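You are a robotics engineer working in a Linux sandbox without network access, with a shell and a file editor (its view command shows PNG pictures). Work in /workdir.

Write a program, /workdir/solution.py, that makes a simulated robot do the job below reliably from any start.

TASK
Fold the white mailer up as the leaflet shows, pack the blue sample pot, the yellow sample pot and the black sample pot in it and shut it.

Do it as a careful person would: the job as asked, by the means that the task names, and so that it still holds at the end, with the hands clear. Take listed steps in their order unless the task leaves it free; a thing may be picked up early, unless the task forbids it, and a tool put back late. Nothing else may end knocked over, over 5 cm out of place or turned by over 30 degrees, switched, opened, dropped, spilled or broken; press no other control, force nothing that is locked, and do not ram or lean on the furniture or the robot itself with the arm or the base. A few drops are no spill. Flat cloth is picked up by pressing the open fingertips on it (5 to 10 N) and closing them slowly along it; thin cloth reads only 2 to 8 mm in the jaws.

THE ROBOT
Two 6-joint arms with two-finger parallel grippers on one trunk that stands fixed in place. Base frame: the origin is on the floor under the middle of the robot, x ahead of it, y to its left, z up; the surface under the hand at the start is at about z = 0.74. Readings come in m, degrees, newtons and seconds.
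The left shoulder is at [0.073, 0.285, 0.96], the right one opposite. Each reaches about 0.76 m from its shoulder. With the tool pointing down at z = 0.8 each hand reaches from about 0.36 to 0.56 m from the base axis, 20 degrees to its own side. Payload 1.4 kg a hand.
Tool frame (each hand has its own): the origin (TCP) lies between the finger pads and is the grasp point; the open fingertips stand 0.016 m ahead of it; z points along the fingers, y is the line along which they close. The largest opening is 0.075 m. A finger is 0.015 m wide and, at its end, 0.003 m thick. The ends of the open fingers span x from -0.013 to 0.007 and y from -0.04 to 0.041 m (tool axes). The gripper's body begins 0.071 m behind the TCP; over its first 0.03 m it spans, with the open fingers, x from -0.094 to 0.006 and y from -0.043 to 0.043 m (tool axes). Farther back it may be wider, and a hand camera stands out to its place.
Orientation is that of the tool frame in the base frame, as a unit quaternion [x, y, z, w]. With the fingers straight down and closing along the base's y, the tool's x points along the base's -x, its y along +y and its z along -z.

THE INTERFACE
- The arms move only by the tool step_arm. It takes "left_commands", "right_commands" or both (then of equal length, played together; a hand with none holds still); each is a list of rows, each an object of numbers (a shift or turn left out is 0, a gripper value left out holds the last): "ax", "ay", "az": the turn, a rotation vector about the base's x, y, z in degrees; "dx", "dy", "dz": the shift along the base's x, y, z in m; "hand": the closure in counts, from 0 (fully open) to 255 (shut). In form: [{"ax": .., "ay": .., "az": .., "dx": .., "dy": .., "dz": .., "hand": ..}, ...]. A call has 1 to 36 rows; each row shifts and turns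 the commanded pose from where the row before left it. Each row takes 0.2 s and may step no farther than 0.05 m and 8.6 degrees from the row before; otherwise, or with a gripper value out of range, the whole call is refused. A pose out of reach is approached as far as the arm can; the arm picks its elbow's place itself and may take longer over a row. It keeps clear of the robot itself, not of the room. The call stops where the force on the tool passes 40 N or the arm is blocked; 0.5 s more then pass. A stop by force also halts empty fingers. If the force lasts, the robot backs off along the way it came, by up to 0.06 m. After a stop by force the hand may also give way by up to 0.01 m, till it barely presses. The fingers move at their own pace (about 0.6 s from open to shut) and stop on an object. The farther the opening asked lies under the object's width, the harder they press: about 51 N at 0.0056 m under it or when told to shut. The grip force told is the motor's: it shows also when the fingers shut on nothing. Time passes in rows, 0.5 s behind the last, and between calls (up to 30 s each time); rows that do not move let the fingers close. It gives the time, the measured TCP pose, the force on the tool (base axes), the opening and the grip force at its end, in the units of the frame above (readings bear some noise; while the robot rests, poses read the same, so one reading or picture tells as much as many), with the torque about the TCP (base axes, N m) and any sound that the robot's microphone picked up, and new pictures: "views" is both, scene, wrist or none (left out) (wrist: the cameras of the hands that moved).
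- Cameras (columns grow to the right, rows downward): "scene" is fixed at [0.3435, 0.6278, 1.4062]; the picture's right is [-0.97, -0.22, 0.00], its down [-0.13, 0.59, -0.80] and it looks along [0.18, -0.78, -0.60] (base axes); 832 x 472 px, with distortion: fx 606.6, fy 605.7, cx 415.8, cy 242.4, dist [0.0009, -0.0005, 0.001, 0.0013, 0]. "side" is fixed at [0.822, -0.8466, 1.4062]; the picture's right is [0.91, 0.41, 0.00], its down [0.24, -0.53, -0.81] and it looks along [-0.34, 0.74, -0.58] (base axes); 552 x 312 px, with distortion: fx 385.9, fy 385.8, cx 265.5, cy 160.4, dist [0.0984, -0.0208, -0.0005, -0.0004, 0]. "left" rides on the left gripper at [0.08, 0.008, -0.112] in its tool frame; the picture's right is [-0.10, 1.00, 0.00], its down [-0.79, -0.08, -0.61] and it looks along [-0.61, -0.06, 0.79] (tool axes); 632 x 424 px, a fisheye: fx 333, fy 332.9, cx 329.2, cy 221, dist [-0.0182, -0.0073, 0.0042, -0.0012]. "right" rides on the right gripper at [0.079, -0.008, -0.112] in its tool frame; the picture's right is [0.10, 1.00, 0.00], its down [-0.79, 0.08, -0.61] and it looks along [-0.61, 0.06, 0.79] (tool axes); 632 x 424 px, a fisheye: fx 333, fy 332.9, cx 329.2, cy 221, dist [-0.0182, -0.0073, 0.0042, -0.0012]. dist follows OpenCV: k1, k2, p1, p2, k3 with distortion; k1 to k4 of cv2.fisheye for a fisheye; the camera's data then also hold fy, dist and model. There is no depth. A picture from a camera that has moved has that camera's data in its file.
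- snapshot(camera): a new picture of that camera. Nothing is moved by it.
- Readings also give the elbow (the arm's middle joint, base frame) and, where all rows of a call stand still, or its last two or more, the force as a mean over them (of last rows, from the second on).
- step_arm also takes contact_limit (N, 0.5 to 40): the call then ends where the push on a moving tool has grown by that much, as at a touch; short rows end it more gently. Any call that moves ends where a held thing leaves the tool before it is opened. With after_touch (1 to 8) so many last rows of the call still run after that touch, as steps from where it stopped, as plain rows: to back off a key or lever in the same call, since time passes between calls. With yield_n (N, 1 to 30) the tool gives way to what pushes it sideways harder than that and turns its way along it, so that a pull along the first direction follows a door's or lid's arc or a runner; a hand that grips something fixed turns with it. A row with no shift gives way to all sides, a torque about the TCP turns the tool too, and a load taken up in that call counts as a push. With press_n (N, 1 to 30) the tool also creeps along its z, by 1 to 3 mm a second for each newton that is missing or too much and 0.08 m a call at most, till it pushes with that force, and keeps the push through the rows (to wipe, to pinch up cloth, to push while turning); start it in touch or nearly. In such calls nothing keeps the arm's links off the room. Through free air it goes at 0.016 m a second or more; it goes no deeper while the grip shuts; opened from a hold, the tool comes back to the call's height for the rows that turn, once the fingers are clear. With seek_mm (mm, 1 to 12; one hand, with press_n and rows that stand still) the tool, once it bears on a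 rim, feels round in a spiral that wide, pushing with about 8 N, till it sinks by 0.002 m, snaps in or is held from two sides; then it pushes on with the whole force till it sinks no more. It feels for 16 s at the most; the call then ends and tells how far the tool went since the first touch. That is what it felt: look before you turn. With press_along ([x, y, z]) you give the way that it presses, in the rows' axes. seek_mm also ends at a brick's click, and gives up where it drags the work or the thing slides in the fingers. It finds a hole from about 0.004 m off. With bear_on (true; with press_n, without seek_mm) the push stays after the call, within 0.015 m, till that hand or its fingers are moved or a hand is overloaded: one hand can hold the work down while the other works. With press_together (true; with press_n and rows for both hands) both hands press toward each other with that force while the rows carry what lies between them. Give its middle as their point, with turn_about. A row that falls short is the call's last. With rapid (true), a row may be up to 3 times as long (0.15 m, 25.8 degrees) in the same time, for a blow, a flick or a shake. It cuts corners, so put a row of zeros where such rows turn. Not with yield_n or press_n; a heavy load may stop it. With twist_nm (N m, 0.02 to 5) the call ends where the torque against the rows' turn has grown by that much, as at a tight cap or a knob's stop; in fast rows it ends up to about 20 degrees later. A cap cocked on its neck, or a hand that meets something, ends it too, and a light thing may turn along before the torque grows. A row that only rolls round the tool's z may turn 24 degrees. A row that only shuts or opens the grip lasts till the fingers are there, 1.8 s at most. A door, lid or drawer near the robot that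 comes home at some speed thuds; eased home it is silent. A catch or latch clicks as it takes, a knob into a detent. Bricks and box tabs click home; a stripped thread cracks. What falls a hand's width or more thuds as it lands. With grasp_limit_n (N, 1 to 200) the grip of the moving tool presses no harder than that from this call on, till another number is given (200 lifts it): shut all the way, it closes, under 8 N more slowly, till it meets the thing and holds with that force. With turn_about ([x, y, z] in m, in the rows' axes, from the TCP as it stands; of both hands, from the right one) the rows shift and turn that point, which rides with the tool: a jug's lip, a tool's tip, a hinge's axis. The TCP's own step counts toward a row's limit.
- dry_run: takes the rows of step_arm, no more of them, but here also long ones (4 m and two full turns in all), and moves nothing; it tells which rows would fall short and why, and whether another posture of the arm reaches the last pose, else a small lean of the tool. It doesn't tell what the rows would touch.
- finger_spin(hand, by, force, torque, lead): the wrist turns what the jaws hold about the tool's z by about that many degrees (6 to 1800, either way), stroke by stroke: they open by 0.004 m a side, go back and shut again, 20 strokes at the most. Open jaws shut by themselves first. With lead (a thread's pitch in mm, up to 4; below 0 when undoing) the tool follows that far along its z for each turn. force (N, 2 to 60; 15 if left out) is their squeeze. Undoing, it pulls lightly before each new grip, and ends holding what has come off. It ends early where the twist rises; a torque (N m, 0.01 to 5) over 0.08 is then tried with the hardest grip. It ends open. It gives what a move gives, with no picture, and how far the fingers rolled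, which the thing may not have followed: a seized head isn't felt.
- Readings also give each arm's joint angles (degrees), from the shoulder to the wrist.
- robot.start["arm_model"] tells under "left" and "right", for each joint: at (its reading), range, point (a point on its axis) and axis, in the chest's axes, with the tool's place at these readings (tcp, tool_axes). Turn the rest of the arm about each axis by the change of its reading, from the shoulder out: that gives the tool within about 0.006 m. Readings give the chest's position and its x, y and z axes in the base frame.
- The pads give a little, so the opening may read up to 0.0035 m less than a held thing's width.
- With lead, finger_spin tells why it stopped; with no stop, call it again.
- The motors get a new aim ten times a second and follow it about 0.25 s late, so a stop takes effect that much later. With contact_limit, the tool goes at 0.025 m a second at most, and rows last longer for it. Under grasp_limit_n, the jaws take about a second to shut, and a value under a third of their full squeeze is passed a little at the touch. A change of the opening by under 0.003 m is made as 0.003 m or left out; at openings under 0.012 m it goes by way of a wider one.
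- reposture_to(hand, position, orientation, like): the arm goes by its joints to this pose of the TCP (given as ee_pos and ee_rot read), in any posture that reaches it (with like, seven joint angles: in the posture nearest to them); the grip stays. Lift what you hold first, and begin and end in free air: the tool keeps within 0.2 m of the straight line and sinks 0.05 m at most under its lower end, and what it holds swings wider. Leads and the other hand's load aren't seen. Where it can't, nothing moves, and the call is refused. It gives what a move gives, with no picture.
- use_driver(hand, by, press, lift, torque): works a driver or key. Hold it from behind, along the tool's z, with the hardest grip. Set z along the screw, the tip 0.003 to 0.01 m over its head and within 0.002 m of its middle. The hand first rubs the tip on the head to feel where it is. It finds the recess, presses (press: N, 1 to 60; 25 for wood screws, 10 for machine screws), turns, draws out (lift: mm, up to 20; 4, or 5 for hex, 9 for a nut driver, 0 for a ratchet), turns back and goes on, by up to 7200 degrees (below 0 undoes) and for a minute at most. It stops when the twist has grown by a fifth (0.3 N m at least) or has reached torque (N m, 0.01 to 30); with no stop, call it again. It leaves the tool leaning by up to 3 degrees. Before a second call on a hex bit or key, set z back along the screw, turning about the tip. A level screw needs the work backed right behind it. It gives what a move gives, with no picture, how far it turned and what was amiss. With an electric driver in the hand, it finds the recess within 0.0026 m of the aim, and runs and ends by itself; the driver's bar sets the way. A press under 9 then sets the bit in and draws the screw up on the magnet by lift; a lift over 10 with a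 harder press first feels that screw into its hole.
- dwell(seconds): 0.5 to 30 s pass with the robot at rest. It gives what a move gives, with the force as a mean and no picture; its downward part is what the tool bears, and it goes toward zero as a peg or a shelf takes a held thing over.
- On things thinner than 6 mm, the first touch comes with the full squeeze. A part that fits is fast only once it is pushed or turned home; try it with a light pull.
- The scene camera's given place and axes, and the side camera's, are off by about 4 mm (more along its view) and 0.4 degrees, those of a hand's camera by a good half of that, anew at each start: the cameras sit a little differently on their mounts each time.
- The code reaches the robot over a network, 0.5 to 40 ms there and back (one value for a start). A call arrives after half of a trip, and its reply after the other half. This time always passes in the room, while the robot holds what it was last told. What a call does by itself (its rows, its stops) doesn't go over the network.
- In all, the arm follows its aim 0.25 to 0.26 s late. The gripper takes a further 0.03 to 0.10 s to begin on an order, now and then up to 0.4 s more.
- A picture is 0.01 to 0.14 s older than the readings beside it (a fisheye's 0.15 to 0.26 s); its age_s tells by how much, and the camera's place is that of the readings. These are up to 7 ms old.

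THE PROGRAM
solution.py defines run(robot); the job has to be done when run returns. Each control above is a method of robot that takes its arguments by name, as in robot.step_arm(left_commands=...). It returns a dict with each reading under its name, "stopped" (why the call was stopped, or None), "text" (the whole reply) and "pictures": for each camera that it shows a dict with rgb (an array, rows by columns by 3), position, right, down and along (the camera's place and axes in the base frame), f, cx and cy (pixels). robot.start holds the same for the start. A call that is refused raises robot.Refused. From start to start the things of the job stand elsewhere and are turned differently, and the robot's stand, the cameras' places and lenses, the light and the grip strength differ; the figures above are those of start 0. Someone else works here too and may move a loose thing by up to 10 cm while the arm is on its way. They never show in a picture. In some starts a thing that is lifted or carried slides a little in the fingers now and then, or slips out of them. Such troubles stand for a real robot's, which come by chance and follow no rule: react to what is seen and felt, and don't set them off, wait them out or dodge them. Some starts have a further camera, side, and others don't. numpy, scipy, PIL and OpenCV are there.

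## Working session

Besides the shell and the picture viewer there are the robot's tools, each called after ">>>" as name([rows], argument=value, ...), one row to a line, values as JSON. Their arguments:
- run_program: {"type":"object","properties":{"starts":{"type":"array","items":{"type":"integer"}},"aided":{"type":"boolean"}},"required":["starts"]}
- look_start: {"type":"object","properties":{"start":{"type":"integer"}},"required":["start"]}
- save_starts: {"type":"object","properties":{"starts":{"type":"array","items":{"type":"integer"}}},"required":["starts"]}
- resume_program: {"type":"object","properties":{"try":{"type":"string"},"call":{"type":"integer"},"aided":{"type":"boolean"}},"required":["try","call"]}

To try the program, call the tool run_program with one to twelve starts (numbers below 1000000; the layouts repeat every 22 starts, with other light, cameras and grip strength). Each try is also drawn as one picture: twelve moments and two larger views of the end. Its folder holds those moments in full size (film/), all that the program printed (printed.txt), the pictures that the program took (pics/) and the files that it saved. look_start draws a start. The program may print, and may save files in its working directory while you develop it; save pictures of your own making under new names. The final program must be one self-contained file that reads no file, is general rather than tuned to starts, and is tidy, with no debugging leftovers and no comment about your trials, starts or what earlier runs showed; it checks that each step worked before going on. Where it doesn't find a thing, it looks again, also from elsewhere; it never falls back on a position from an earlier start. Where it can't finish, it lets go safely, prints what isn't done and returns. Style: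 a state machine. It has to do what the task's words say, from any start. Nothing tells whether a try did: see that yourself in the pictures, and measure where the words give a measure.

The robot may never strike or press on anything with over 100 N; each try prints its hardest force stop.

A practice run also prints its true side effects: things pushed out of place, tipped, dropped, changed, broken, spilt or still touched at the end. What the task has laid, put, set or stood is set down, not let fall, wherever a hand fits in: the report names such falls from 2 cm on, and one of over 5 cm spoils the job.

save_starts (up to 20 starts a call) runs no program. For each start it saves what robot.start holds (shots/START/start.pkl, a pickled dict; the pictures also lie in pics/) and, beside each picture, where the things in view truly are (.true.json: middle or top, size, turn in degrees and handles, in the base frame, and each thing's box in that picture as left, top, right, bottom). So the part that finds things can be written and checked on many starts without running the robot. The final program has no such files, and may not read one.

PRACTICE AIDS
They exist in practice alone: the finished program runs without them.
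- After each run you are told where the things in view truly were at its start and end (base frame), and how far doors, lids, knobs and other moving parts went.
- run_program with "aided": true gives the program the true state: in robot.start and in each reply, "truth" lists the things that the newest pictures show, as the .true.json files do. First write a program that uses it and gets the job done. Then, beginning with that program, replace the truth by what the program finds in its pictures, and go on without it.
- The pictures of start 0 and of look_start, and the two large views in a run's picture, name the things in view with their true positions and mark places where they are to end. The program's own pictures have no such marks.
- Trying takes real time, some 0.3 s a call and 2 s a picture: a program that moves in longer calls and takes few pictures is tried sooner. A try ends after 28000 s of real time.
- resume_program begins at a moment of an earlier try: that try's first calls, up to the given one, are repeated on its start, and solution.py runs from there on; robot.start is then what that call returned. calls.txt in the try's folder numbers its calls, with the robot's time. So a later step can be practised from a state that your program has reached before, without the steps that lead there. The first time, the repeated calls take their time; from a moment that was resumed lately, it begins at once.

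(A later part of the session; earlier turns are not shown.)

```bash
cd /workdir; sed -n 1,520p src/p4_job.py
```

```text
# ---------------------------------------------------------------- places on the mailer

class Cut:
    """An upright plane across a hinge, with u outward from the origin and z up from the table.

    The jaws close along u. A hand leans outward by lean; finger is 1 for the outer fingertip,
    -1 for the inner one and 0 for the middle, with the fingers gap apart.
    """

    def __init__(self, box, origin, outward, heading, pitch=0):
        self.frame = box @ Frame((*origin, 0), rz(outward))
        self.heading, self.pitch = heading - outward, pitch

    def lever(self, finger, gap):
        return TIP + [0, np.sign(tool(self.heading)[0, 1]) * finger * gap / 2, 0]

    def way(self, point, lean, finger=0, gap=0, jaws=None, push=None, pitch=None):
        axes = ry(lean) @ tool(self.heading, self.pitch if pitch is None else pitch)
        push = None if push is None else (push[0], 0, push[1])
        return way(self.frame, (point[0], 0, point[1]), axes, jaws, push,
                   lever=self.lever(finger, gap))

    def locate(self, pose, finger=0, gap=0):
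        return (self.frame.inv() @ pose @ self.lever(finger, gap))[::2]


def on_flap(angle, radius):
    """In a cut, the point of a flap at that radius from its hinge."""
    return polar(angle, radius) + [0, CARD / 2]


def on_inner_wall(outer, top, inner, radius, below):
    """In a cut, a point of the inner wall, or below its outer face, for these hinge angles."""
    slope = outer + top + inner
    return (on_flap(outer, 63) + polar(outer + top, 6.9) + polar(slope, radius)
            + polar(slope - 90, below))


LID_HINGE = np.array([61.5, 0.0, 64.5])
UPRIGHT_LID = Mailer(Frame(), {'back wall': 90}).frames()['lid']


def lowered(box, angle):
    """The mailer's frame, turned along with a lid that is lowered from upright by the angle."""
    return box @ Frame(LID_HINGE - ry(-angle) @ LID_HINGE, ry(-angle))


def under(lid):
    """The mailer's frame below such a turned one."""
    return on_table(*(lid @ LID_HINGE - rz(lid.yaw) @ LID_HINGE)[:2], lid.yaw)


def astride_lid(lid, hand, x, y, gap, jaws=None, push=None, up=68, pitch=72):
    """A hand that comes from its side of the lid, with its front fingertip at x and y."""
    m = SIDE[hand]
    axes = tool(-90 * m, pitch)
    lever = TIP - [0, np.sign(axes[0, 1]) * gap / 2, 0]
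    push = None if push is None else (push[0], m * push[1], 0)
    return way(lid, (x, m * y, LID_HINGE[2] + up), axes, jaws, push, lever=lever)


def azimuth(hand, point):
    return np.degrees(np.arctan2(point[1] - 285 * SIDE[hand], point[0] - 70))


def stretch(points):
    """How far points on the table are from the nearer shoulder."""
    return np.hypot(points[..., 0] - 70, abs(points[..., 1]) - 285)


def span(pitch):
    """The stretch at which a hand with that pitch still takes a pot with ease."""
    return 468 + 4.1 * pitch


# ---------------------------------------------------------------- the job

GRASP = np.array([-5.5, 0.0, 6.0])  # where a pot's cap sits between the pads
CAP = 18.0  # the height of that point on a standing pot
FULL = 200  # no limit on the squeeze
SETTLE = 6  # seconds in which a held crease takes its set
MIDDLE = (55, 0, 0)  # of the flat blank
BERTHS = {'blue': (22, 29, 4, 42), 'yellow': (22, -29, -4, 42), 'black': (-20, 0, 0, 20)}

# For the right hand, mirrored for the left: x, y, height, heading, pitch and roll.
CALIBRATION = [(300, -190, 140, 60, -10, 0), (390, -70, 110, 40, 5, 0), (320, -40, 70, 90, 25, -15),
               (310, 0, 90, 10, 10, 20), (390, 10, 60, 115, 25, -15), (450, -30, 70, 60, 30, 0),
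               (500, -110, 60, 20, 25, -20), (510, -100, 90, 100, 10, -25),
               (410, -190, 55, 90, 20, 0), (350, -150, 100, 70, -15, 10),
               (410, -170, 60, 10, 15, 20), (440, -80, 60, 125, 15, -20),
               (350, -80, 70, -15, 0, 0)]

# For the left hand, mirrored for the right: x, y, heading and pitch.
OVERLOOKS = [(330, 260, 60, 12), (410, 330, 5, 28), (345, 300, -20, 5), (410, 250, -15, 28),
             (410, 380, 20, 28)]

# Places on the flat blank where a fingertip can press to slide it.
SPOTS = np.array([(x, m * y, 0) for m in (1, -1) for x, y in (
    (0, 60), (-35, 125), (35, 125), (0, 190), (-92, 55), (-92, 115), (93, 55), (93, 115),
    (150, 50), (215, 50), (195, 105), (268, 40))] + [(0, 0, 0), (93, 0, 0), (185, 0, 0)], float)


class Job:
    """A state machine: each state is a method that gives the name of the next state."""
    VISITS = 8

    def __init__(self, robot):
        self.bot = Bot(robot)
        self.state = 'survey'
        self.visits = Counter()
        self.mailer = self.table = self.carrying = None
        self.pots, self.lid_in, self.packed, self.latched = {}, {}, [], []
        self.first = self.hand = 'right'
        self.holding, self.rolled, self.fast = set(), set(), set()

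    def run(self):
        while self.state != 'done':
            self.visits[self.state, self.hand] += 1
            if self.visits[self.state, self.hand] > self.VISITS:
                raise Stuck('it kept failing')
            try:
                self.state = getattr(self, self.state)()
            except Setback as setback:
                print(f'{self.state}: {setback}')
                self.let_go()

    # ------------------------------------------------------------ looking

    @property
    def box(self):
        return on_table(*self.mailer.pose.p[:2], self.mailer.pose.yaw)

    @property
    def lid(self):
        return self.mailer.frames()['lid'] @ UPRIGHT_LID.inv()

    def angle(self, hinge):
        return self.mailer.angles[hinge]

    def expect(self, angles=None, pose=None):
        self.mailer = self.mailer.changed(pose, angles)

    def park(self, *hands):
        self.bot.both({hand: [way(WORLD, (330, 360 * SIDE[hand], 160), tool(0, 15), OPEN)]
                       for hand in hands}, step=45, turn=8.4)

    def overlook(self, x, y, heading, pitch):
        """Pictures of the whole table, with each hand over its side."""
        self.bot.both({hand: [way(WORLD, (x, m * y, 190), tool(m * heading, pitch), OPEN), PAUSE]
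                       for hand, m in SIDE.items()}, step=45, turn=8.4)
        return [self.bot.picture(camera) for camera in (*HANDS, 'scene')]

    def viewpoint(self, hand, place, higher=0):
        """A pose from which the hand's camera sees that place past the fingers."""
        heading = -60 * SIDE[hand]
        x, y = place[:2] - polar(heading, 170 + higher)
        return way(WORLD, (np.clip(x, 260, 430), y, 190 + higher), tool(heading, 28), OPEN)

    def fit(self, pictures, mailer, doubts):
        """How well the hands' pictures bear out the mailer that fits best, and that mailer."""
        loose = np.array([15, 15, 0.3, 0.003, 0.003, 0.15])
        if self.holding:
            loose[2:5] = 2, 0.03, 0.03
        slack = {name: 4.0 for name in set(HINGES) - self.fast if abs(mailer.angles[name]) > 5}
        slack |= dict.fromkeys(doubts, 8.0)
        mailer = refine(pictures, mailer, loose, slack, (16, 10, 6, 4, 2))[0]
        for hinge, (low, high) in doubts.items():
            mailer = scan(pictures, mailer, hinge, low, high)
        mailer = refine(pictures, mailer, loose, slack, (5, 4, 3, 2, 2))[0]
        return support(pictures[:2], mailer)[0], mailer

    def look(self, doubts=None, still=()):
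        """Finds the mailer anew; doubts gives the ranges of the hinges that may stand anyhow.

        Hands that hold the mailer or are named in still take their pictures where they are.
        """
        free = [hand for hand in HANDS if hand not in self.holding and hand not in still]
        expected = self.mailer.changed(self.box)
        for higher in (0, 40, 80):
            if free:
                self.bot.both({hand: [self.viewpoint(hand, self.box.p, higher), PAUSE]
                               for hand in free}, step=45, turn=8.4)
            pictures = [self.bot.picture(hand) for hand in HANDS]
            share, mailer = self.fit(pictures, expected, doubts or {})
            if share < 0.63:
                more = pictures + [self.bot.picture('scene')]
                moved = search(more, expected, 120 + higher, 30 + 2 * higher, 10)
                share, mailer = max((share, mailer), self.fit(more, moved, doubts or {}),
                                    key=lambda fit: fit[0])
            if share > 0.52:
                self.mailer = mailer
                return pictures
        raise Setback('the mailer was not found')

    def find_pots(self):
        """Finds the pots that are not packed yet, and the table with what else stands on it."""
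        points = grid(150, 800, -650, 650, 2.5, POT_HEIGHT)
        inside = (abs(self.box.inv() @ points)[..., :2] < [70, 100]).all(-1)
        pictures = self.overlook(*OVERLOOKS[0])
        for pose in OVERLOOKS[1:]:
            pictures += self.overlook(*pose)
            table = self.table or Table(pictures, self.mailer, ())
            allowed = (table.value(table.inside, points) > 5) & (stretch(points) < 700) & ~inside
            found = {colour: find_pot(pictures, colour, points, 2.5, allowed)
                     for colour in POTS if colour not in self.packed}
            self.pots = {colour: place for colour, (place, score) in found.items() if score > 0.2}
            if all(score > 0.4 for _, score in found.values()):
                break
        if len(self.pots) < len(found):
            raise Setback('a pot was not found')
        self.table = self.table or Table(pictures, self.mailer, self.pots.values())

    # ------------------------------------------------------------ handling

    def release(self, hand, back=75):
        """Opens a hand where it is and draws it back along its fingers."""
        pose = self.bot.pose(hand)
        self.bot.move(hand, Way(pose, min(self.bot.width(hand) + 26, OPEN)), PAUSE,
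                      Way(pose @ Frame((0, 0, -back))), squeeze=FULL)
        self.holding.discard(hand)

    def let_go(self):
        """Frees both hands and takes them clear of everything."""
        for hand in HANDS:
            for _ in range(2):
                try:
                    if hand == self.carrying:
                        pose = self.bot.pose(hand)
                        self.bot.move(hand, way(WORLD, (*(pose @ GRASP)[:2], CAP + CARD), pose.R,
                                                lever=GRASP), step=10)
                    self.carrying = None if hand == self.carrying else self.carrying
                    self.release(hand, 60)
                    pose = self.bot.pose(hand)
                    self.bot.move(hand, Way(Frame((*pose.p[:2], max(pose.p[2], TABLE + 140)),
                                                  pose.R)))
                    self.park(hand)
                    break
                except Setback:
                    self.carrying = None if hand == self.carrying else self.carrying
        self.holding.clear()

    def grip_card(self, hand, what, squeeze=FULL, layers=1):
        if not 0.8 < self.bot.grip(hand, squeeze) < 4 * layers + 2:
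            raise Setback(f'the {what} is not in the jaws')

    def bearing(self, hand, place, least):
        """A heading, and the lowest pitch from least on, at which a hand can take a pot."""
        for pitch in range(least, 52, 3):
            for heading in azimuth(hand, place) + np.array([0, 30, -30, 60, -60]):
                if stretch(place) < span(pitch) + 10 and self.bot.reaches(
                        hand, way(WORLD, (*place, 50), tool(heading, pitch), lever=GRASP)):
                    return heading, pitch
        raise Setback('a pot is out of reach')

    def pick(self, colour, least):
        """Takes a pot, after a look from just above it. Gives the hand and its pitch."""
        place = self.pots.pop(colour)
        hand = 'left' if place[1] > 0 else 'right'

        def grasp(back, height, opening=None, step=None):
            return way(WORLD, (*(place - polar(heading, back)), height), tool(heading, pitch),
                       opening, step=step, lever=GRASP)

        for _ in range(4):
            heading, pitch = self.bearing(hand, place, least)
            self.bot.move(hand, grasp(20, 85, OPEN), PAUSE, squeeze=FULL)
            points = grid(*place[0] + [-130, 130], *place[1] + [-130, 130], 1.5, POT_HEIGHT)
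            before, (place, score) = place, find_pot([self.bot.picture(hand)], colour, points, 1.5)
            if score < 0.2:
                raise Setback(f'the {colour} pot is not where it was seen')
            if np.linalg.norm(place - before) < 20:
                break
        self.bot.move(hand, grasp(0, 55), grasp(0, CAP, step=12))
        if not 20 < self.bot.grip(hand, 25) < 47:
            raise Setback(f'the {colour} pot is not in the jaws')
        self.carrying = hand
        return hand, pitch

    def carry(self, hand, *ways):
        self.bot.move(hand, *ways)
        if self.bot.width(hand) < 20:
            self.carrying = None
            raise Setback('the pot slipped out')

    def slide(self, path):
        """Slides the flat blank along a list of poses, as far as two fingertips can follow it."""
        spots = np.array([pose @ SPOTS for pose in path])
        on_top = (self.table.value(self.table.inside, spots) > 20) & (spots[..., 0] > 300)
        left, right = (on_top & (spots[..., 1] * m > -100)
                       & (np.linalg.norm(spots[..., :2] - [70, 285 * m], axis=2) < 490)
                       for m in (1, -1))
        apart = spots[:, :, None, 1] - spots[:, None, :, 1] > 140
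        lasts = np.cumprod(left[:, :, None] & right[:, None] & apart, 0).sum(0)
        spans = np.minimum(np.linalg.norm(SPOTS[:, None] - SPOTS, axis=2), 300)
        pair = np.unravel_index(np.argmax(lasts + spans / 400), lasts.shape)
        last = lasts[pair] - 1
        if last < 1:
            raise Stuck('the blank is out of reach')

        def touch(hand, k, height=0, push=None):
            place = spots[k, pair[HANDS.index(hand)], :2]
            axes = tool(-15 * SIDE[hand], np.interp(place[0], [300, 380], [3, 15]))
            return way(WORLD, (*place, CARD + height), axes, 0, push)

        def miss(hand, k):
            return (touch(hand, k).pose @ TIP - self.bot.pose(hand) @ TIP) * [1, 1, 0]

        down = (0, 0, -5)
        self.bot.both({hand: [touch(hand, 0, 60), touch(hand, 0, 11)] for hand in HANDS})
        self.bot.both({hand: [touch(hand, 0), touch(hand, 0, 0, down)] for hand in HANDS}, step=5)
        start = {hand: miss(hand, 0) for hand in HANDS}
        self.bot.both({hand: [touch(hand, k, 0, down) for k in range(1, last + 1)]
                       for hand in HANDS})
        for _ in range(2):
            lag = {hand: miss(hand, last) - start[hand] for hand in HANDS}
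            if max(map(np.linalg.norm, lag.values())) > 4:
                self.bot.both({hand: [Way(Frame(lag[hand]) @ self.bot.aim(hand))]
                               for hand in HANDS}, step=8)
        self.bot.both({hand: [Way(self.bot.pose(hand)), touch(hand, last, 15),
                              touch(hand, last, 70)] for hand in HANDS}, step=20)
        self.expect(pose=path[last])

    def prise(self, hand, cut, length, angle):
        """Pins a flat flap's hinge under one finger, hooks its edge with the other and rolls up."""
        edge = polar(angle, length)[0] + 4
        u, lean, down = max(edge - OPEN, -8), 4 if angle < 3 else 0, (0, -20)
        gap = edge - u
        self.bot.move(hand, cut.way((u, 75), 2, -1, gap, gap), cut.way((u, 13), 2, -1, gap))
        self.bot.move(hand, cut.way((u, CARD), lean, -1, gap),
                      cut.way((u, CARD), lean, -1, gap, push=down), step=6)
        gap = self.bot.grip(hand, 12)
        pin = (cut.locate(self.bot.pose(hand), -1, gap)[0], CARD)
        for roll, turn, squeeze in ((15, 2.5, 7), (36, 5, 12)):
            pitch = roll / 3.6
            self.bot.move(hand, jaws(0), cut.way(pin, -roll, -1, gap, None, down, pitch),
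                          turn=turn, squeeze=squeeze)
            gap = self.bot.width(hand)
            if gap < length - 7:
                break
        self.bot.move(hand, cut.way(pin, -roll, -1, gap, OPEN, down, pitch),
                      cut.way(pin, -0.7 * roll, -1, OPEN, None, (0, -10), pitch),
                      cut.way((pin[0], 8), -0.5 * roll, -1, OPEN, pitch=pitch),
                      cut.way((pin[0], 45), 0, -1, OPEN), PAUSE, squeeze=FULL)

    def bend(self, hand, cut, length, angle, to, rest, pitch, hold):
        """Takes a raised flap by its faces, bends it over and lets it spring back to rest."""
        cut.pitch, gap = pitch, 28
        lean = min(50, 90 - angle)
        along, across = polar(90 - lean), polar(180 - lean)
        edge = on_flap(angle, length) + polar(angle - 90, CARD / 2) - 2 * across
        lowest = 4.5 + 5.5 * np.sin(np.radians(pitch)) * along[1]
        depth = min((edge[1] - lowest) / along[1], length - 20)
        self.bot.move(hand, cut.way(edge + 22 * along + [0, 15], lean, 1, gap, gap),
                      cut.way(edge + 12 * along, lean, 1, gap))
        self.bot.move(hand, cut.way(edge - depth * along, lean, 1, gap), step=8)
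        self.bot.move(hand, *[
            cut.way(on_flap(angle + (90 - lean - angle) * share, length) - depth * along
                    + (1 - share) * across * gap / 2, lean, jaws=gap)
            for share, gap in ((0, 18), (0.15, 10), (0.4, 3), (0.7, 0), (1, 0), (1, 0))],
            squeeze=FULL)
        if self.bot.width(hand) < 0.8:
            raise Setback('the flap is not in the jaws')
        radius = length - depth
        for start, end, lag, press, more in ((90 - lean, 90, 5, 5, 0),
                                             (90, to, (to - 90) / 5, 7, 5)):
            self.bot.move(hand, *[
                cut.way(on_flap(a, radius), 90 - a - lag * share, push=(0, -press),
                        pitch=pitch + more)
                for share in np.linspace(0.2, 1, 5) for a in [start + (end - start) * share]],
                turn=5)
        if hold:
            self.bot.wait(hold)
        self.bot.move(hand, *[cut.way(on_flap(a, radius), 90 - a)
                              for a in np.linspace(to, rest, 4)[1:]], jaws(24), PAUSE)
        clear = on_flap(rest, length + 25)
        self.bot.move(hand, cut.way(clear, 90 - rest), cut.way(clear + [0, 30], 0))

    def crease(self, hinge, hand, place, length, to, enough, pitch, hold):
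        """Creases a flap that starts flat on the table, till it rests at enough degrees."""
        rest = (0.647 if hold else 0.57) * (to - 12)
        self.look({hinge: (0, 100)})
        for _ in range(7):
            angle, cut = self.angle(hinge), Cut(self.box, *place)
            if angle >= enough:
                return
            if angle < 17:
                self.prise(hand, cut, length, max(angle, 0))
                self.expect({hinge: angle + 10})
                self.look({hinge: (0, 45)}, still=[hand])
            else:
                self.park(OTHER[hand])
                self.bend(hand, cut, length, angle, to, rest, pitch, hold)
                self.expect({hinge: rest})
                self.look({hinge: (0, 110)})
        raise Setback(f'the {hinge} does not stay up')

    def at_front_wall(self, box, hand, height, opening=None, push=None, step=None):
        m = SIDE[hand]
        return way(box, (-61.5, 62 * m, height), tool(-90 * m, 30), opening, push, step)

    def hold_front_wall(self, hand):
        if hand not in self.holding:
            self.bot.move(hand, self.at_front_wall(self.box, hand, 110, 34),
                          self.at_front_wall(self.box, hand, 38, step=15))
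            self.grip_card(hand, 'front wall')
            self.holding.add(hand)

    def hold_side_wall(self, hand):
        """Holds the mailer down by a finished side."""
        def at(back=0, opening=None, push=None, step=None):
            x, z = np.array([25, 28]) + polar(132, back)
            return way(self.box, (x, 89.8 * SIDE[hand], z), tool(0, 42), opening, push, step)

        self.bot.move(hand, at(85, 35), at(step=15))
        self.grip_card(hand, 'side wall', 40, layers=3)
        self.holding.add(hand)
        self.bot.move(hand, at(push=(0, 0, -9)), step=10)

    def held_lid(self, hand):
        return self.bot.pose(hand) @ self.lid_in[hand]

    def grip_lid(self, hand):
        self.grip_card(hand, 'lid', layers=3)
        lid = self.held_lid(OTHER[hand]) if OTHER[hand] in self.holding else self.lid
        self.lid_in[hand] = self.bot.pose(hand).inv() @ lid
        self.holding.add(hand)
        self.bot.relax(hand)

    def bend_wing(self, hand):
        """Takes a flat wing by its faces and bends it in, while the other hand holds the lid."""
        m, lid = SIDE[hand], self.held_lid(OTHER[hand])
        start = max(self.angle(hand + ' wing'), 0)

        def at(angle, radius=32, opening=None, step=None):
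            x, y = np.array([61.5, 82]) + polar(90 + angle, radius)
            height = LID_HINGE[2] + 66 + (radius - 32) / np.tan(np.radians(66))
            return way(lid, (x, m * y, height), tool(m * (angle - 90), 66), opening, step=step)

        self.bot.move(hand, at(start, 100, 28), at(start, step=20))
        self.grip_card(hand, 'wing', 20)
        self.bot.move(hand, *[at(angle) for angle in np.linspace(start, 108, 9)[1:]], turn=6)
        self.bot.move(hand, at(91), at(73), at(56), jaws(24), PAUSE, at(56, 90), squeeze=FULL)

    def pinch_wings(self, lid, *hands):
        """Sweeps bent wings flat on the lid with a fingertip, and keeps hold of wing and lid."""
        def sweep(*stages, **options):
            self.bot.both({hand: [astride_lid(lid, hand, x, y, gap, gap * (gap > 4), (0, -push))
                                  for x, y, gap, push in stages] + [PAUSE] for hand in hands},
                          **options)

        sweep((48, 168, 24, 0), (48, 165, 64, 0), (48, 122, 64, 0), squeeze=FULL)
        sweep((39, 105, 64, 0), (34, 92, 64, 0.8), (32, 82, 60, 2.2), (33, 71, 52, 3.2),
              (35, 60, 42, 4), (38, 52, 28, 4), (43, 48, 20, 3.5), (48, 46, 14, 2.5), step=7)
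        sweep((57, 46, 4, 1.5), step=6, squeeze=10)
        for hand in hands:
            self.expect({hand + ' wing': 172})
            self.grip_lid(hand)

    def swing_lid(self, box, angle):
        """Turns the lid that the right hand holds about its hinge."""
        grip = self.lid_in['right'].inv()
        self.bot.move('right', *[Way(lowered(box, shut) @ grip)
                                 for shut in np.linspace(self.angle('lid'), angle, 7)[1:]], turn=4)
        self.expect({'lid': angle}, box)

    def leave_lid(self, hand, x=42.5, gap=26):
        """Opens a hand on the lid, with its front finger at x, and draws it out sideways."""
        lid = self.held_lid(hand)
        y = abs((lid.inv() @ self.bot.pose(hand) @ TIP)[1])
        self.bot.move(hand, astride_lid(lid, hand, x, y, gap, gap), PAUSE,
                      astride_lid(lid, hand, x, 110, gap)._replace(step=12),
                      astride_lid(lid, hand, x, 150, gap, up=85, pitch=55), squeeze=FULL)
        self.holding.discard(hand)

    def workplace(self, y):
        return on_table(min(380, self.table.far - 315), y, 0)

    def sweep(self):
        """The poses by which the flat blank gets sideways, keeping short of what stands behind."""
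        m = 1 if wrap(self.box.yaw) > 0 else -1
        goal = on_table(min(400, self.table.far - 255), -90 * m, 90 * m)
        path = [self.box.toward(goal, share, MIDDLE) for share in np.linspace(0, 1, 11)]
        limit = max(self.table.far - 20, (self.box @ OUTLINE)[:, 0].max())
        return [Frame((min(limit - (pose @ OUTLINE)[:, 0].max(), 0), 0, 0)) @ pose for pose in path]

    def out_of_the_way(self, points, colour, margin=0):
        """Where a pot is clear of the blank and the hands at work, and within reach for packing."""
        x, y = points[..., 0] - margin, abs(points[..., 1]) - margin
        clear = (x > 370) & (y > np.interp(x, [460, 480, 530, 560], [405, 345, 345, 300]))
        for pose in self.sweep():
            flat = pose.inv() @ points
            clear &= ~np.any([within(panel, flat, 40 + margin) for panel in PANELS.values()], 0)
        return clear & (stretch(points) < span(BERTHS[colour][3]) - margin)

    # ------------------------------------------------------------ states

    def survey(self):
        """Finds the flat blank."""
        self.park(*HANDS)
        pictures = [self.bot.picture('scene')]
        for pose in [None] + OVERLOOKS:
            pictures += self.overlook(*pose) if pose else []
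            mailer = search(pictures, Mailer(on_table(440, 30, 0)), 256, 180, 16)
            self.mailer = refine(pictures, mailer, [30, 30, 0.1, 0.001, 0.001, 0.2], {},
                                 (24, 16, 10, 6, 4, 2, 2))[0]
            share, count = support(pictures, self.mailer)
            if share > 0.6 and count > 150:
                self.expect(dict.fromkeys(HINGES, 0.0), self.box)
                return 'calibrate'
        raise Stuck('the mailer was not found')

    def calibrate(self):
        """Learns where the hands truly are from their cameras' views of the blank."""
        fixed = [0.01] * 3 + [1e-4] * 3
        for hand in HANDS:
            arm, m, good = self.bot.arms[hand], -SIDE[hand], 0
            arm.forget()
            targets = [way(WORLD, (x, m * y, z), tool(m * heading, pitch, m * roll), OPEN * (k % 2))
                       for k, (x, y, z, heading, pitch, roll) in enumerate(CALIBRATION)]
            views = [self.viewpoint(hand, np.array([390, 90 * m * k])) for k in (-1, 0, 1)]
```

```bash
cd /workdir; sed -n 520,960p src/p4_job.py
```

```text
            views = [self.viewpoint(hand, np.array([390, 90 * m * k])) for k in (-1, 0, 1)]
            for target in views + targets:
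                self.bot.move(hand, target, PAUSE, PAUSE)
                picture = self.bot.picture(hand)
                for reaches in ((12, 8, 5, 3, 2, 2), (45, 30, 30, 20, 12, 8, 5, 3, 2, 2)):
                    mailer, twists, remaining = refine([picture], self.mailer, fixed,
                                                       dict.fromkeys(HINGES, 0.3), reaches)
                    share, count = support([picture], mailer)
                    if share > 0.85 and count > 40:
                        arm.learn(self.bot.camera_effects(hand), twists[0], remaining[0])
                        good += 1
                        break
            self.park(hand)
            if good < 7:
                return 'survey'
        before = self.box
        self.look()
        shift = before.twist_to(self.box)
        unmoved = np.linalg.norm(shift[:3]) < 4 and abs(np.degrees(shift[5])) < 1.2
        return 'clear_pots' if unmoved else 'survey'

    def clear_pots(self):
        """Sets aside one pot that stands where the blank or the hands will pass."""
        self.find_pots()
        for colour in sorted(self.pots, key=lambda colour: self.pots[colour][0]):
            place = self.pots[colour]
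            if self.out_of_the_way(np.r_[place, TABLE], colour):
                continue
            points = Table.POINTS
            good = (self.out_of_the_way(points, colour, 12) & (self.table.room > 35)
                    & (points[..., 1] * place[1] > 0) & (stretch(points) < span(15)))
            for other in self.pots.keys() - {colour}:
                good &= np.linalg.norm(points[..., :2] - self.pots[other], axis=-1) > 78
            if not good.any():
                continue
            goal = min(points[good][:, :2], key=lambda p: np.hypot(p[0] - 585, abs(p[1]) - 395))
            hand, pitch = self.pick(colour, 15)

            def over(height, step=None):
                return way(WORLD, (*goal, CAP + height), tool(azimuth(hand, goal), pitch),
                           step=step, lever=GRASP)

            self.carry(hand, Way(Frame((0, 0, 40)) @ self.bot.pose(hand)), over(40))
            self.carry(hand, over(-1, step=10))
            self.carrying = None
            self.bot.move(hand, jaws(OPEN), PAUSE, over(80), squeeze=FULL)
            return 'clear_pots'
        return 'turn_blank'

    def turn_blank(self):
        """Slides the blank sideways on, so that one hand reaches each of its ends."""
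        self.look()
        path = self.sweep()
        error = self.box.twist_to(path[-1])
        if np.linalg.norm(error[:3]) > 18 or abs(np.degrees(error[5])) > 7:
            self.slide(path)
            return 'turn_blank'
        self.first = self.hand = 'right' if self.box.yaw > 0 else 'left'
        return 'raise_front_wall'

    def raise_front_wall(self):
        m = -SIDE[self.first]
        self.crease('front wall', self.first, ((-61.5, 35 * m), 180, -90 * m), 62.8,
                    to=143, enough=78, pitch=20, hold=SETTLE)
        return 'face_mailer'

    def face_mailer(self):
        """Tows the mailer round by its front wall till that faces the robot."""
        hand, m, box = self.first, -SIDE[self.first], self.box
        goal = self.workplace(-75 * m) @ Frame(R=rz(3 * m))
        error = box.twist_to(goal)
        if np.linalg.norm(error[:3]) < 25 and abs(np.degrees(error[5])) < 9:
            return 'fold_back_ear'
        corner = np.array([-61.5, -70 * m, 38])

        def at(pose, height=0, opening=None, step=None):
            return way(pose, corner + [0, 0, height], tool(-90 * m), opening, step=step)

        self.park(OTHER[hand])
        self.bot.move(hand, at(box, 70, 40), at(box, step=15))
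        self.grip_card(hand, 'front wall')
        self.bot.move(hand, *[at(box.toward(goal, share, corner))
                              for share in np.linspace(0, 1, 7)[1:]], step=15, turn=5)
        self.bot.move(hand, jaws(30), PAUSE, at(goal, 70))
        self.expect(pose=goal)
        self.look()
        return 'face_mailer'

    def fold_back_ear(self):
        m = SIDE[self.hand]
        self.crease(self.hand + ' back ear', self.hand, ((88, 90 * m), 90 * m, 0), 56,
                    to=143, enough=76, pitch=23, hold=SETTLE)
        return 'fold_front_ear'

    def fold_front_ear(self):
        hand, m, hinge = self.hand, SIDE[self.hand], self.hand + ' front ear'
        if self.visits['fold_front_ear', hand] > 1:
            self.look({hinge: (0, 110)})
        start, box = self.angle(hinge) + 8, self.box
        if start > 86:
            return 'crease_side_flap'

        def at(angle, height=34, opening=None, behind=0):
            place = np.array([-61.5, 90 * m]) + polar(m * (90 - angle + behind), 36)
            axes = tool(m * (90 - angle), np.interp(angle, [60, 150], [0, 25]))
            return way(box, (*place, height), axes, opening)

        self.hold_front_wall(OTHER[hand])
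        self.bot.move(hand, at(start, 110, 40, 18), at(start, behind=18)._replace(step=15))
        self.bot.move(hand, at(start, opening=0), PAUSE, PAUSE, squeeze=FULL)
        if self.bot.width(hand) < 0.8:
            raise Setback('the ear is not in the jaws')
        self.bot.move(hand, *[at(angle) for angle in np.linspace(start, 150, 12)[1:]])
        self.bot.wait(SETTLE)
        self.bot.move(hand, *[at(angle) for angle in np.linspace(150, 86, 5)[1:]],
                      jaws(24), PAUSE, at(86, 110))
        self.expect({hinge: 86})
        return 'fold_front_ear'

    def crease_side_flap(self):
        """Tips the mailer to get a finger under a side flap, and breaks that one's creases."""
        hand, holder, m = self.hand, OTHER[self.hand], SIDE[self.hand]
        outer, top = hand + ' outer wall', hand + ' wall top'
        if self.visits['crease_side_flap', hand] > 1:
            self.look({outer: (0, 75), top: (0, 60)})
        if self.angle(outer) > 30:
            return 'shift_mailer'
        self.hold_front_wall(holder)
        box = self.box
        cut = Cut(box, (-35, 93.2 * m), 90 * m, 0, 10)

        def push(outer, top, inner, lean, force=0, radius=32):
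            return cut.way(on_inner_wall(outer, top, inner, radius, 4), lean,
                           push=polar(outer + top + inner + 90, force))

        def wall(height, push=None, step=None):
            return self.at_front_wall(box, holder, height, push=push, step=step)

        self.bot.both({hand: [cut.way((150, 110), 30, jaws=0), cut.way((152, 30), 50),
                              cut.way((146, 9), 50)], holder: [wall(74, step=8)]})
        self.bot.move(hand, cut.way((116, 8), 50), step=10)
        self.bot.both({hand: [push(angle, 0, 0, 50, 0, radius)
                              for angle, radius in ((8, 42), (14, 38), (20, 34), (26, 32))],
                       holder: [wall(62), wall(50), wall(38), wall(38, (0, 0, -11))]})
        self.bot.move(hand, push(40, 5, 4, 50, 1), push(55, 6, 5, 42, 1), push(72, 6, 5, 32, 1),
                      push(90, 7, 6, 22, 2), step=12)
        for angles, force in (((20, 12), 4), ((40, 10), 4), ((62, 9), 3)):
            self.bot.move(hand, push(90, *angles, 20, force), step=6)
        self.bot.move(hand, push(85, 40, 0, 20), push(65, 30, 0, 30), push(45, 25, 0, 35),
                      push(25, 25, 0, 35, radius=42), cut.way((185, 130), 30))
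        self.bot.move(holder, wall(38))
        self.expect({outer: 46, top: 20})
        self.park(hand)
        return 'crease_side_flap'

    def shift_mailer(self):
        """Tows the mailer over to the other hand's side, or to the middle when both are done."""
        holder, last = OTHER[self.hand], self.hand != self.first
        goal = self.workplace(0 if last else 90 * SIDE[holder])
        self.hold_front_wall(holder)
        self.park(self.hand)
        self.bot.move(holder, self.at_front_wall(goal, holder, 38), step=15)
        self.bot.move(holder, jaws(30), PAUSE, self.at_front_wall(goal, holder, 110))
        self.holding.clear()
        self.expect(pose=goal)
        self.hand = holder
        return 'raise_back_wall' if last else 'fold_back_ear'

    def raise_back_wall(self):
        """Raises the back wall by its ears, hand over hand, and holds it upright."""
        self.look({'back wall': (0, 90)})
        box, start = self.box, max(self.angle('back wall'), 0)
        first, holder = self.hand, OTHER[self.hand]

        def ear(hand, angle, pitch, opening=None, back=0, press=0, step=None):
            x, z = on_flap(angle, 27) + polar(angle + 90, 34) + polar(90 + pitch, back)
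            return way(box, (61.5 + x, 90 * SIDE[hand], z), tool(0, pitch), opening,
                       (0, 0, -press), step)

        def take(hand, angle, pitch):
            self.bot.move(hand, ear(hand, angle, pitch, 35, 80), ear(hand, angle, pitch, step=15))
            self.grip_card(hand, 'ear')
            self.holding.add(hand)

        if start < 40:
            self.park(holder)
            take(first, start, start)
            self.bot.move(first, *[ear(first, angle, angle, press=2)
                                   for angle in np.linspace(start, 44, 5)[1:]], turn=5)
            start = 44
        take(holder, start, start - 47)
        if first in self.holding:
            self.bot.move(first, jaws(30), PAUSE, ear(first, 44, 35, back=70))
            self.holding.discard(first)
        self.park(first)
        path, goal = [], on_table(392, 0, 0)
        for share, press in ((0.25, 3), (0.5, 4), (0.75, 6), (1, 10)):
            angle, box = start + (92 - start) * share, self.box.toward(goal, share)
            path.append(ear(holder, angle, min(angle - 47, 42), press=press))
        self.bot.move(holder, *path, turn=5)
        self.expect({'back wall': 90}, goal)
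        return 'roll_side'

    def roll_side(self):
        """Rolls a side flap over the ears and down inside, and stays astride it."""
        hand, m = self.hand, SIDE[self.hand]
        if not self.holding:
            if not self.latched:
                return 'raise_back_wall'
            self.look()
            self.hold_side_wall(OTHER[hand])
        self.look({hand + ' outer wall': (20, 90)})
        self.bot.clicks = 0
        cut = Cut(self.box, (-24, 93.2 * m), 90 * m, 0, 20)

        def push(outer, top, inner, lean, gap=0, force=0):
            point = on_inner_wall(outer, top, inner, 35, CARD / 2 if gap else 4)
            return cut.way(point, lean, -1, gap, gap, polar(outer + top + inner + 90, force))

        if hand in self.rolled:
            # The flap has sprung back curled: stand it up between the open jaws.
            self.bot.move(hand, cut.way((64, 120), 0, 1, OPEN, OPEN), cut.way((64, 52), 0, 1, OPEN),
                          squeeze=FULL)
            self.bot.move(hand, cut.way((2, 52), 0, 1, OPEN), cut.way((2, 56), 25, 1, OPEN),
                          cut.way((2, 56), 25, 1, 44, 44), step=10, turn=5)
        else:
            self.bot.move(hand, cut.way((185, 130), 35, jaws=0), push(28, 25, 0, 40), squeeze=FULL)
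            self.bot.move(hand, push(45, 28, 0, 40), push(65, 32, 2, 35), push(88, 40, 4, 30, 0, 1),
                          step=12)
            self.bot.move(hand, push(90, 58, 8, 12, 40, 1.5), push(90, 88, 10, 0, 64, 2),
                          push(90, 95, 25, 0, 60, 3), step=6, turn=4)
        self.rolled.add(hand)
        self.expect({hand + ' wall top': 50, hand + ' inner wall': 62})
        self.bot.move(hand, push(90, 95, 42, 0, 44, 2), step=6, turn=4)
        self.bot.move(hand, *[cut.way((8, z), 0, 1, gap, gap, (0, -3))
                              for z, gap in ((24, 40), (7, 38))], step=6)
        self.bot.move(hand, *[cut.way((u, z), 0, 1, gap, gap) for u, z, gap in (
            (4, 8, 30), (2, 12, 24), (2.5, 18, 16))], PAUSE, step=6)
        return 'latch_side'

    def latch_side(self):
        """Pinches the double wall and drags it down till both tabs click."""
        hand, m = self.hand, SIDE[self.hand]
        if not self.holding:
            return 'roll_side'
        cut = Cut(self.box, (-24, 93.2 * m), 90 * m, 0, 20)
        for squeeze in (11, 14, 8, 18, 6):
            self.bot.grip(hand, squeeze)
            u, z = cut.locate(self.bot.pose(hand))
            # Rocking makes the outer pad slip, so that the inner one draws the tabs down.
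            self.bot.move(hand, *[
                cut.way((u, z - drop), 0, push=(0, -press), pitch=pitch)
                for drop, press, pitch in ((5, 10, 20), (8, 15, 13), (10, 16, 21), (11, 16, 14))],
                step=5, turn=3)
            self.bot.move(hand, cut.way((u, cut.locate(self.bot.pose(hand))[1] + 4), 0))
            if self.bot.clicks >= 2:
                break
            self.bot.move(hand, jaws(14), PAUSE, cut.way((u, 28), 0), squeeze=FULL)
        self.bot.move(hand, jaws(26), PAUSE, cut.way((u, 110), 0), squeeze=FULL)
        if self.bot.clicks < 2:
            raise Setback('the tabs did not click home')
        angles = {hand + ' outer wall': 90, hand + ' wall top': 85, hand + ' inner wall': 95,
                  hand + ' front ear': 90, hand + ' back ear': 90,
                  'front wall': 90, 'back wall': 90}
        self.expect(angles)
        self.fast |= angles.keys()
        self.latched.append(hand)
        self.park(hand)
        self.release(OTHER[hand])
        self.hand = OTHER[hand]
        return 'roll_side' if len(self.latched) < 2 else 'pack_pots'

    def pack_pots(self):
        """Puts the next pot in."""
        pictures, box = self.look(), self.box
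        points = grid(-90, 90, -115, 115, 1.5, POT_HEIGHT + CARD) - WORLD.p
        inside = (abs(points[..., :2]) < [45, 70]).all(-1)
        self.packed = [colour for colour in POTS
                       if find_pot(pictures, colour, box @ points, 1.5, inside)[1] > 0.12]
        if len(self.packed) == len(POTS):
            return 'take_lid'
        colour = next(colour for colour in POTS if colour not in self.packed)
        if colour not in self.pots:
            self.find_pots()
        self.park(*HANDS)
        x, y, heading, pitch = BERTHS[colour]
        hand, pitch = self.pick(colour, pitch)

        def at(height, y=y, back=0, step=None):
            return way(box, (x - back, y, CAP + CARD + height), tool(heading, pitch), step=step,
                       lever=GRASP)

        beside, above = at(78, 230 * SIDE[hand], 10), at(78, back=4)
        self.carry(hand, Way(Frame((0, 0, 40)) @ self.bot.pose(hand)), beside)
        self.carry(hand, above, at(30, back=4, step=15))
        self.carry(hand, at(8, back=3, step=8), at(-1, step=4))
        self.carrying = None
        self.bot.move(hand, jaws(50), PAUSE, at(30, back=2, step=10), above, at(100, back=30),
                      squeeze=FULL)
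        return 'pack_pots'

    def take_lid(self):
        """Takes hold of the lid with the right hand."""
        self.look({'lid': (-15, min(self.angle('lid') + 30, 90)), 'right wing': (0, 110),
                   'left wing': (0, 110)})
        lid = self.lid
        if self.angle('lid') > 66:
            return 'shut_lid'
        self.park(*HANDS)
        if self.angle('right wing') > 25:
            self.pinch_wings(lid, *HANDS)
            return 'check_wings'
        self.bot.move('right', astride_lid(lid, 'right', 46.5, 175, 30, 30, up=90),
                      astride_lid(lid, 'right', 46.5, 145, 30),
                      astride_lid(lid, 'right', 46.5, 64, 30)._replace(step=20))
        self.grip_lid('right')
        return 'fold_wings'

    def fold_wings(self):
        """Folds each wing while the other hand holds the lid."""
        if not self.holding:
            return 'take_lid'
        for hand in HANDS:
            if hand in self.holding:
                self.leave_lid(hand)
            if self.angle(hand + ' wing') < 25:
                self.bend_wing(hand)
            self.pinch_wings(self.held_lid(OTHER[hand]), hand)
        return 'check_wings'

    def check_wings(self):
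        """Leaves the lid to the right hand, and sees that both wings are folded."""
        if not self.holding:
            return 'take_lid'
        # A deeper or higher grip would stand in the tuck flap's way.
        grip = astride_lid(self.held_lid('left'), 'right', 51, 62, 14, up=66)
        self.bot.move('right', jaws(14), PAUSE, grip, PAUSE, step=8, squeeze=FULL)
        self.bot.make_up('right', grip)
        self.grip_lid('right')
        self.leave_lid('left')
        self.swing_lid(under(self.held_lid('right')), 0)
        self.expect({'left wing': 103})
        self.look({'right wing': (0, 175), 'left wing': (0, 115)})
        self.lid_in['right'] = self.bot.pose('right').inv() @ self.lid
        if self.angle('right wing') > 150 and self.angle('left wing') > 88:
            return 'tuck_in'
        self.park('left')
        return 'fold_wings'

    def tuck_in(self):
        """Lowers the lid, bends the tuck flap behind the front wall and lets the wall keep it."""
        if not self.holding:
            return 'take_lid'
        box, bias = on_table(440, 50, 12), np.zeros(3)
        grip = self.lid_in['right'].inv()

        def on_tuck_flap(lid, angle, off=3, radius=34):
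            x, z = np.array([61.5, 184]) + polar(90 + angle, radius) + polar(angle, off)
            return lid @ (x, -35, z)

        def stage(shut, angle, pitch, force=0, off=3, radius=34):
            lid = lowered(box, shut)
            point, pose = on_tuck_flap(lid, angle, off, radius), lid @ grip
            push = -force * lid.R @ np.insert(polar(angle), 1, 0)
            brace = -(push @ box.R[:, 0]) * box.R[:, 0]
            return (way(Frame(), point + bias, box.R @ tool(0, pitch), 0, push),
                    Way(pose, force=brace, lever=pose.inv() @ point))

        def advance(*stages):
            left, right = zip(*[stage(*values) for values in stages])
            self.bot.both({'left': left, 'right': right}, step=12)
            error = (on_tuck_flap(self.held_lid('right'), stages[-1][1])
                     - self.bot.pose('left') @ TIP)
            bias[:] += error - (error @ box.R[:, 1]) * box.R[:, 1]
            if np.linalg.norm(bias) > 45:
                raise Setback('the tuck flap does not bend')

        self.park('left')
        self.bot.move('right', *[Way(lowered(self.box.toward(box, share), self.angle('lid')) @ grip)
                                 for share in (0.33, 0.67, 1)], step=12)
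        self.swing_lid(box, 58)
        self.expect({'tuck flap': 45})
        self.bot.move('left', way(box, (-70, 140, 190), tool(0, 10), 0),
                      stage(57, 0, 10, off=30)[0], stage(57, 0, 10)[0]._replace(step=10))
        advance((57, 20, 12, 1.2), (57, 40, 15, 2))
        advance((57, 60, 20, 2.6), (57, 80, 30, 3.3), (57, 100, 40, 4.5))
        for _ in range(2):
            advance((57, 125, 50, 5))
        advance((63, 125, 50, 5), (69, 121, 50, 5))
        bias[:] = 0
        advance((70, 100, 50, 1), (70, 95, 50, 0, 18, 29))
        self.expect({'lid': 69, 'tuck flap': 103}, under(self.held_lid('right')))
        return 'shut_lid'

    def shut_lid(self):
        """Takes the lid over with a fingertip and presses it home."""
        box = self.box

        def on_lid(shut, off=0, press=0, step=None):
            return way(Frame(), lowered(box, shut) @ (63 + off, 0, LID_HINGE[2] + 98),
                       box.R @ tool(0, 15), 0, (0, 0, -press), step)

        if self.holding:
            self.bot.move('left', way(box, (-75, 0, 125), tool(0, 30)), on_lid(70, 15),
                          on_lid(70, press=1.5, step=6))
            self.leave_lid('right', 49, 36)
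        else:
            self.bot.move('left', on_lid(self.angle('lid'), 50), on_lid(self.angle('lid'), 10))
        self.bot.move('left', *[on_lid(shut, press=2) for shut in (75, 80, 85)],
                      on_lid(90, press=8), step=5)
        self.bot.wait(SETTLE)
        self.bot.move('left', on_lid(90), on_lid(90, 20), on_lid(90, 70), step=10)
        self.expect({'lid': 90, 'tuck flap': 90, 'left wing': 100, 'right wing': 100})
        return 'check'

    def check(self):
        """Sees that the lid stays down with the wings inside, and presses it again if in doubt."""
        self.bot.wait(SETTLE)
        self.look({'lid': (30, 93), 'left wing': (-36, 102), 'right wing': (-36, 102)})
        self.park(*HANDS)
        if self.angle('lid') < 66:
            self.expect({'tuck flap': 55})
            return 'take_lid'
        if min(self.angle(hand + ' wing') for hand in HANDS) < 0:
            raise Stuck('a wing has stayed outside')
        enough = 86 if self.visits['check', self.hand] == 1 else 79
        return 'done' if self.angle('lid') > enough else 'shut_lid'


def run(robot):
    job = Job(robot)
    try:
        job.run()
        print('The mailer is folded, packed and shut.')
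    except (Stuck, robot.Refused) as reason:
        print(f'Not done, from the step {job.state} on: {reason}.')
        job.let_go()
```

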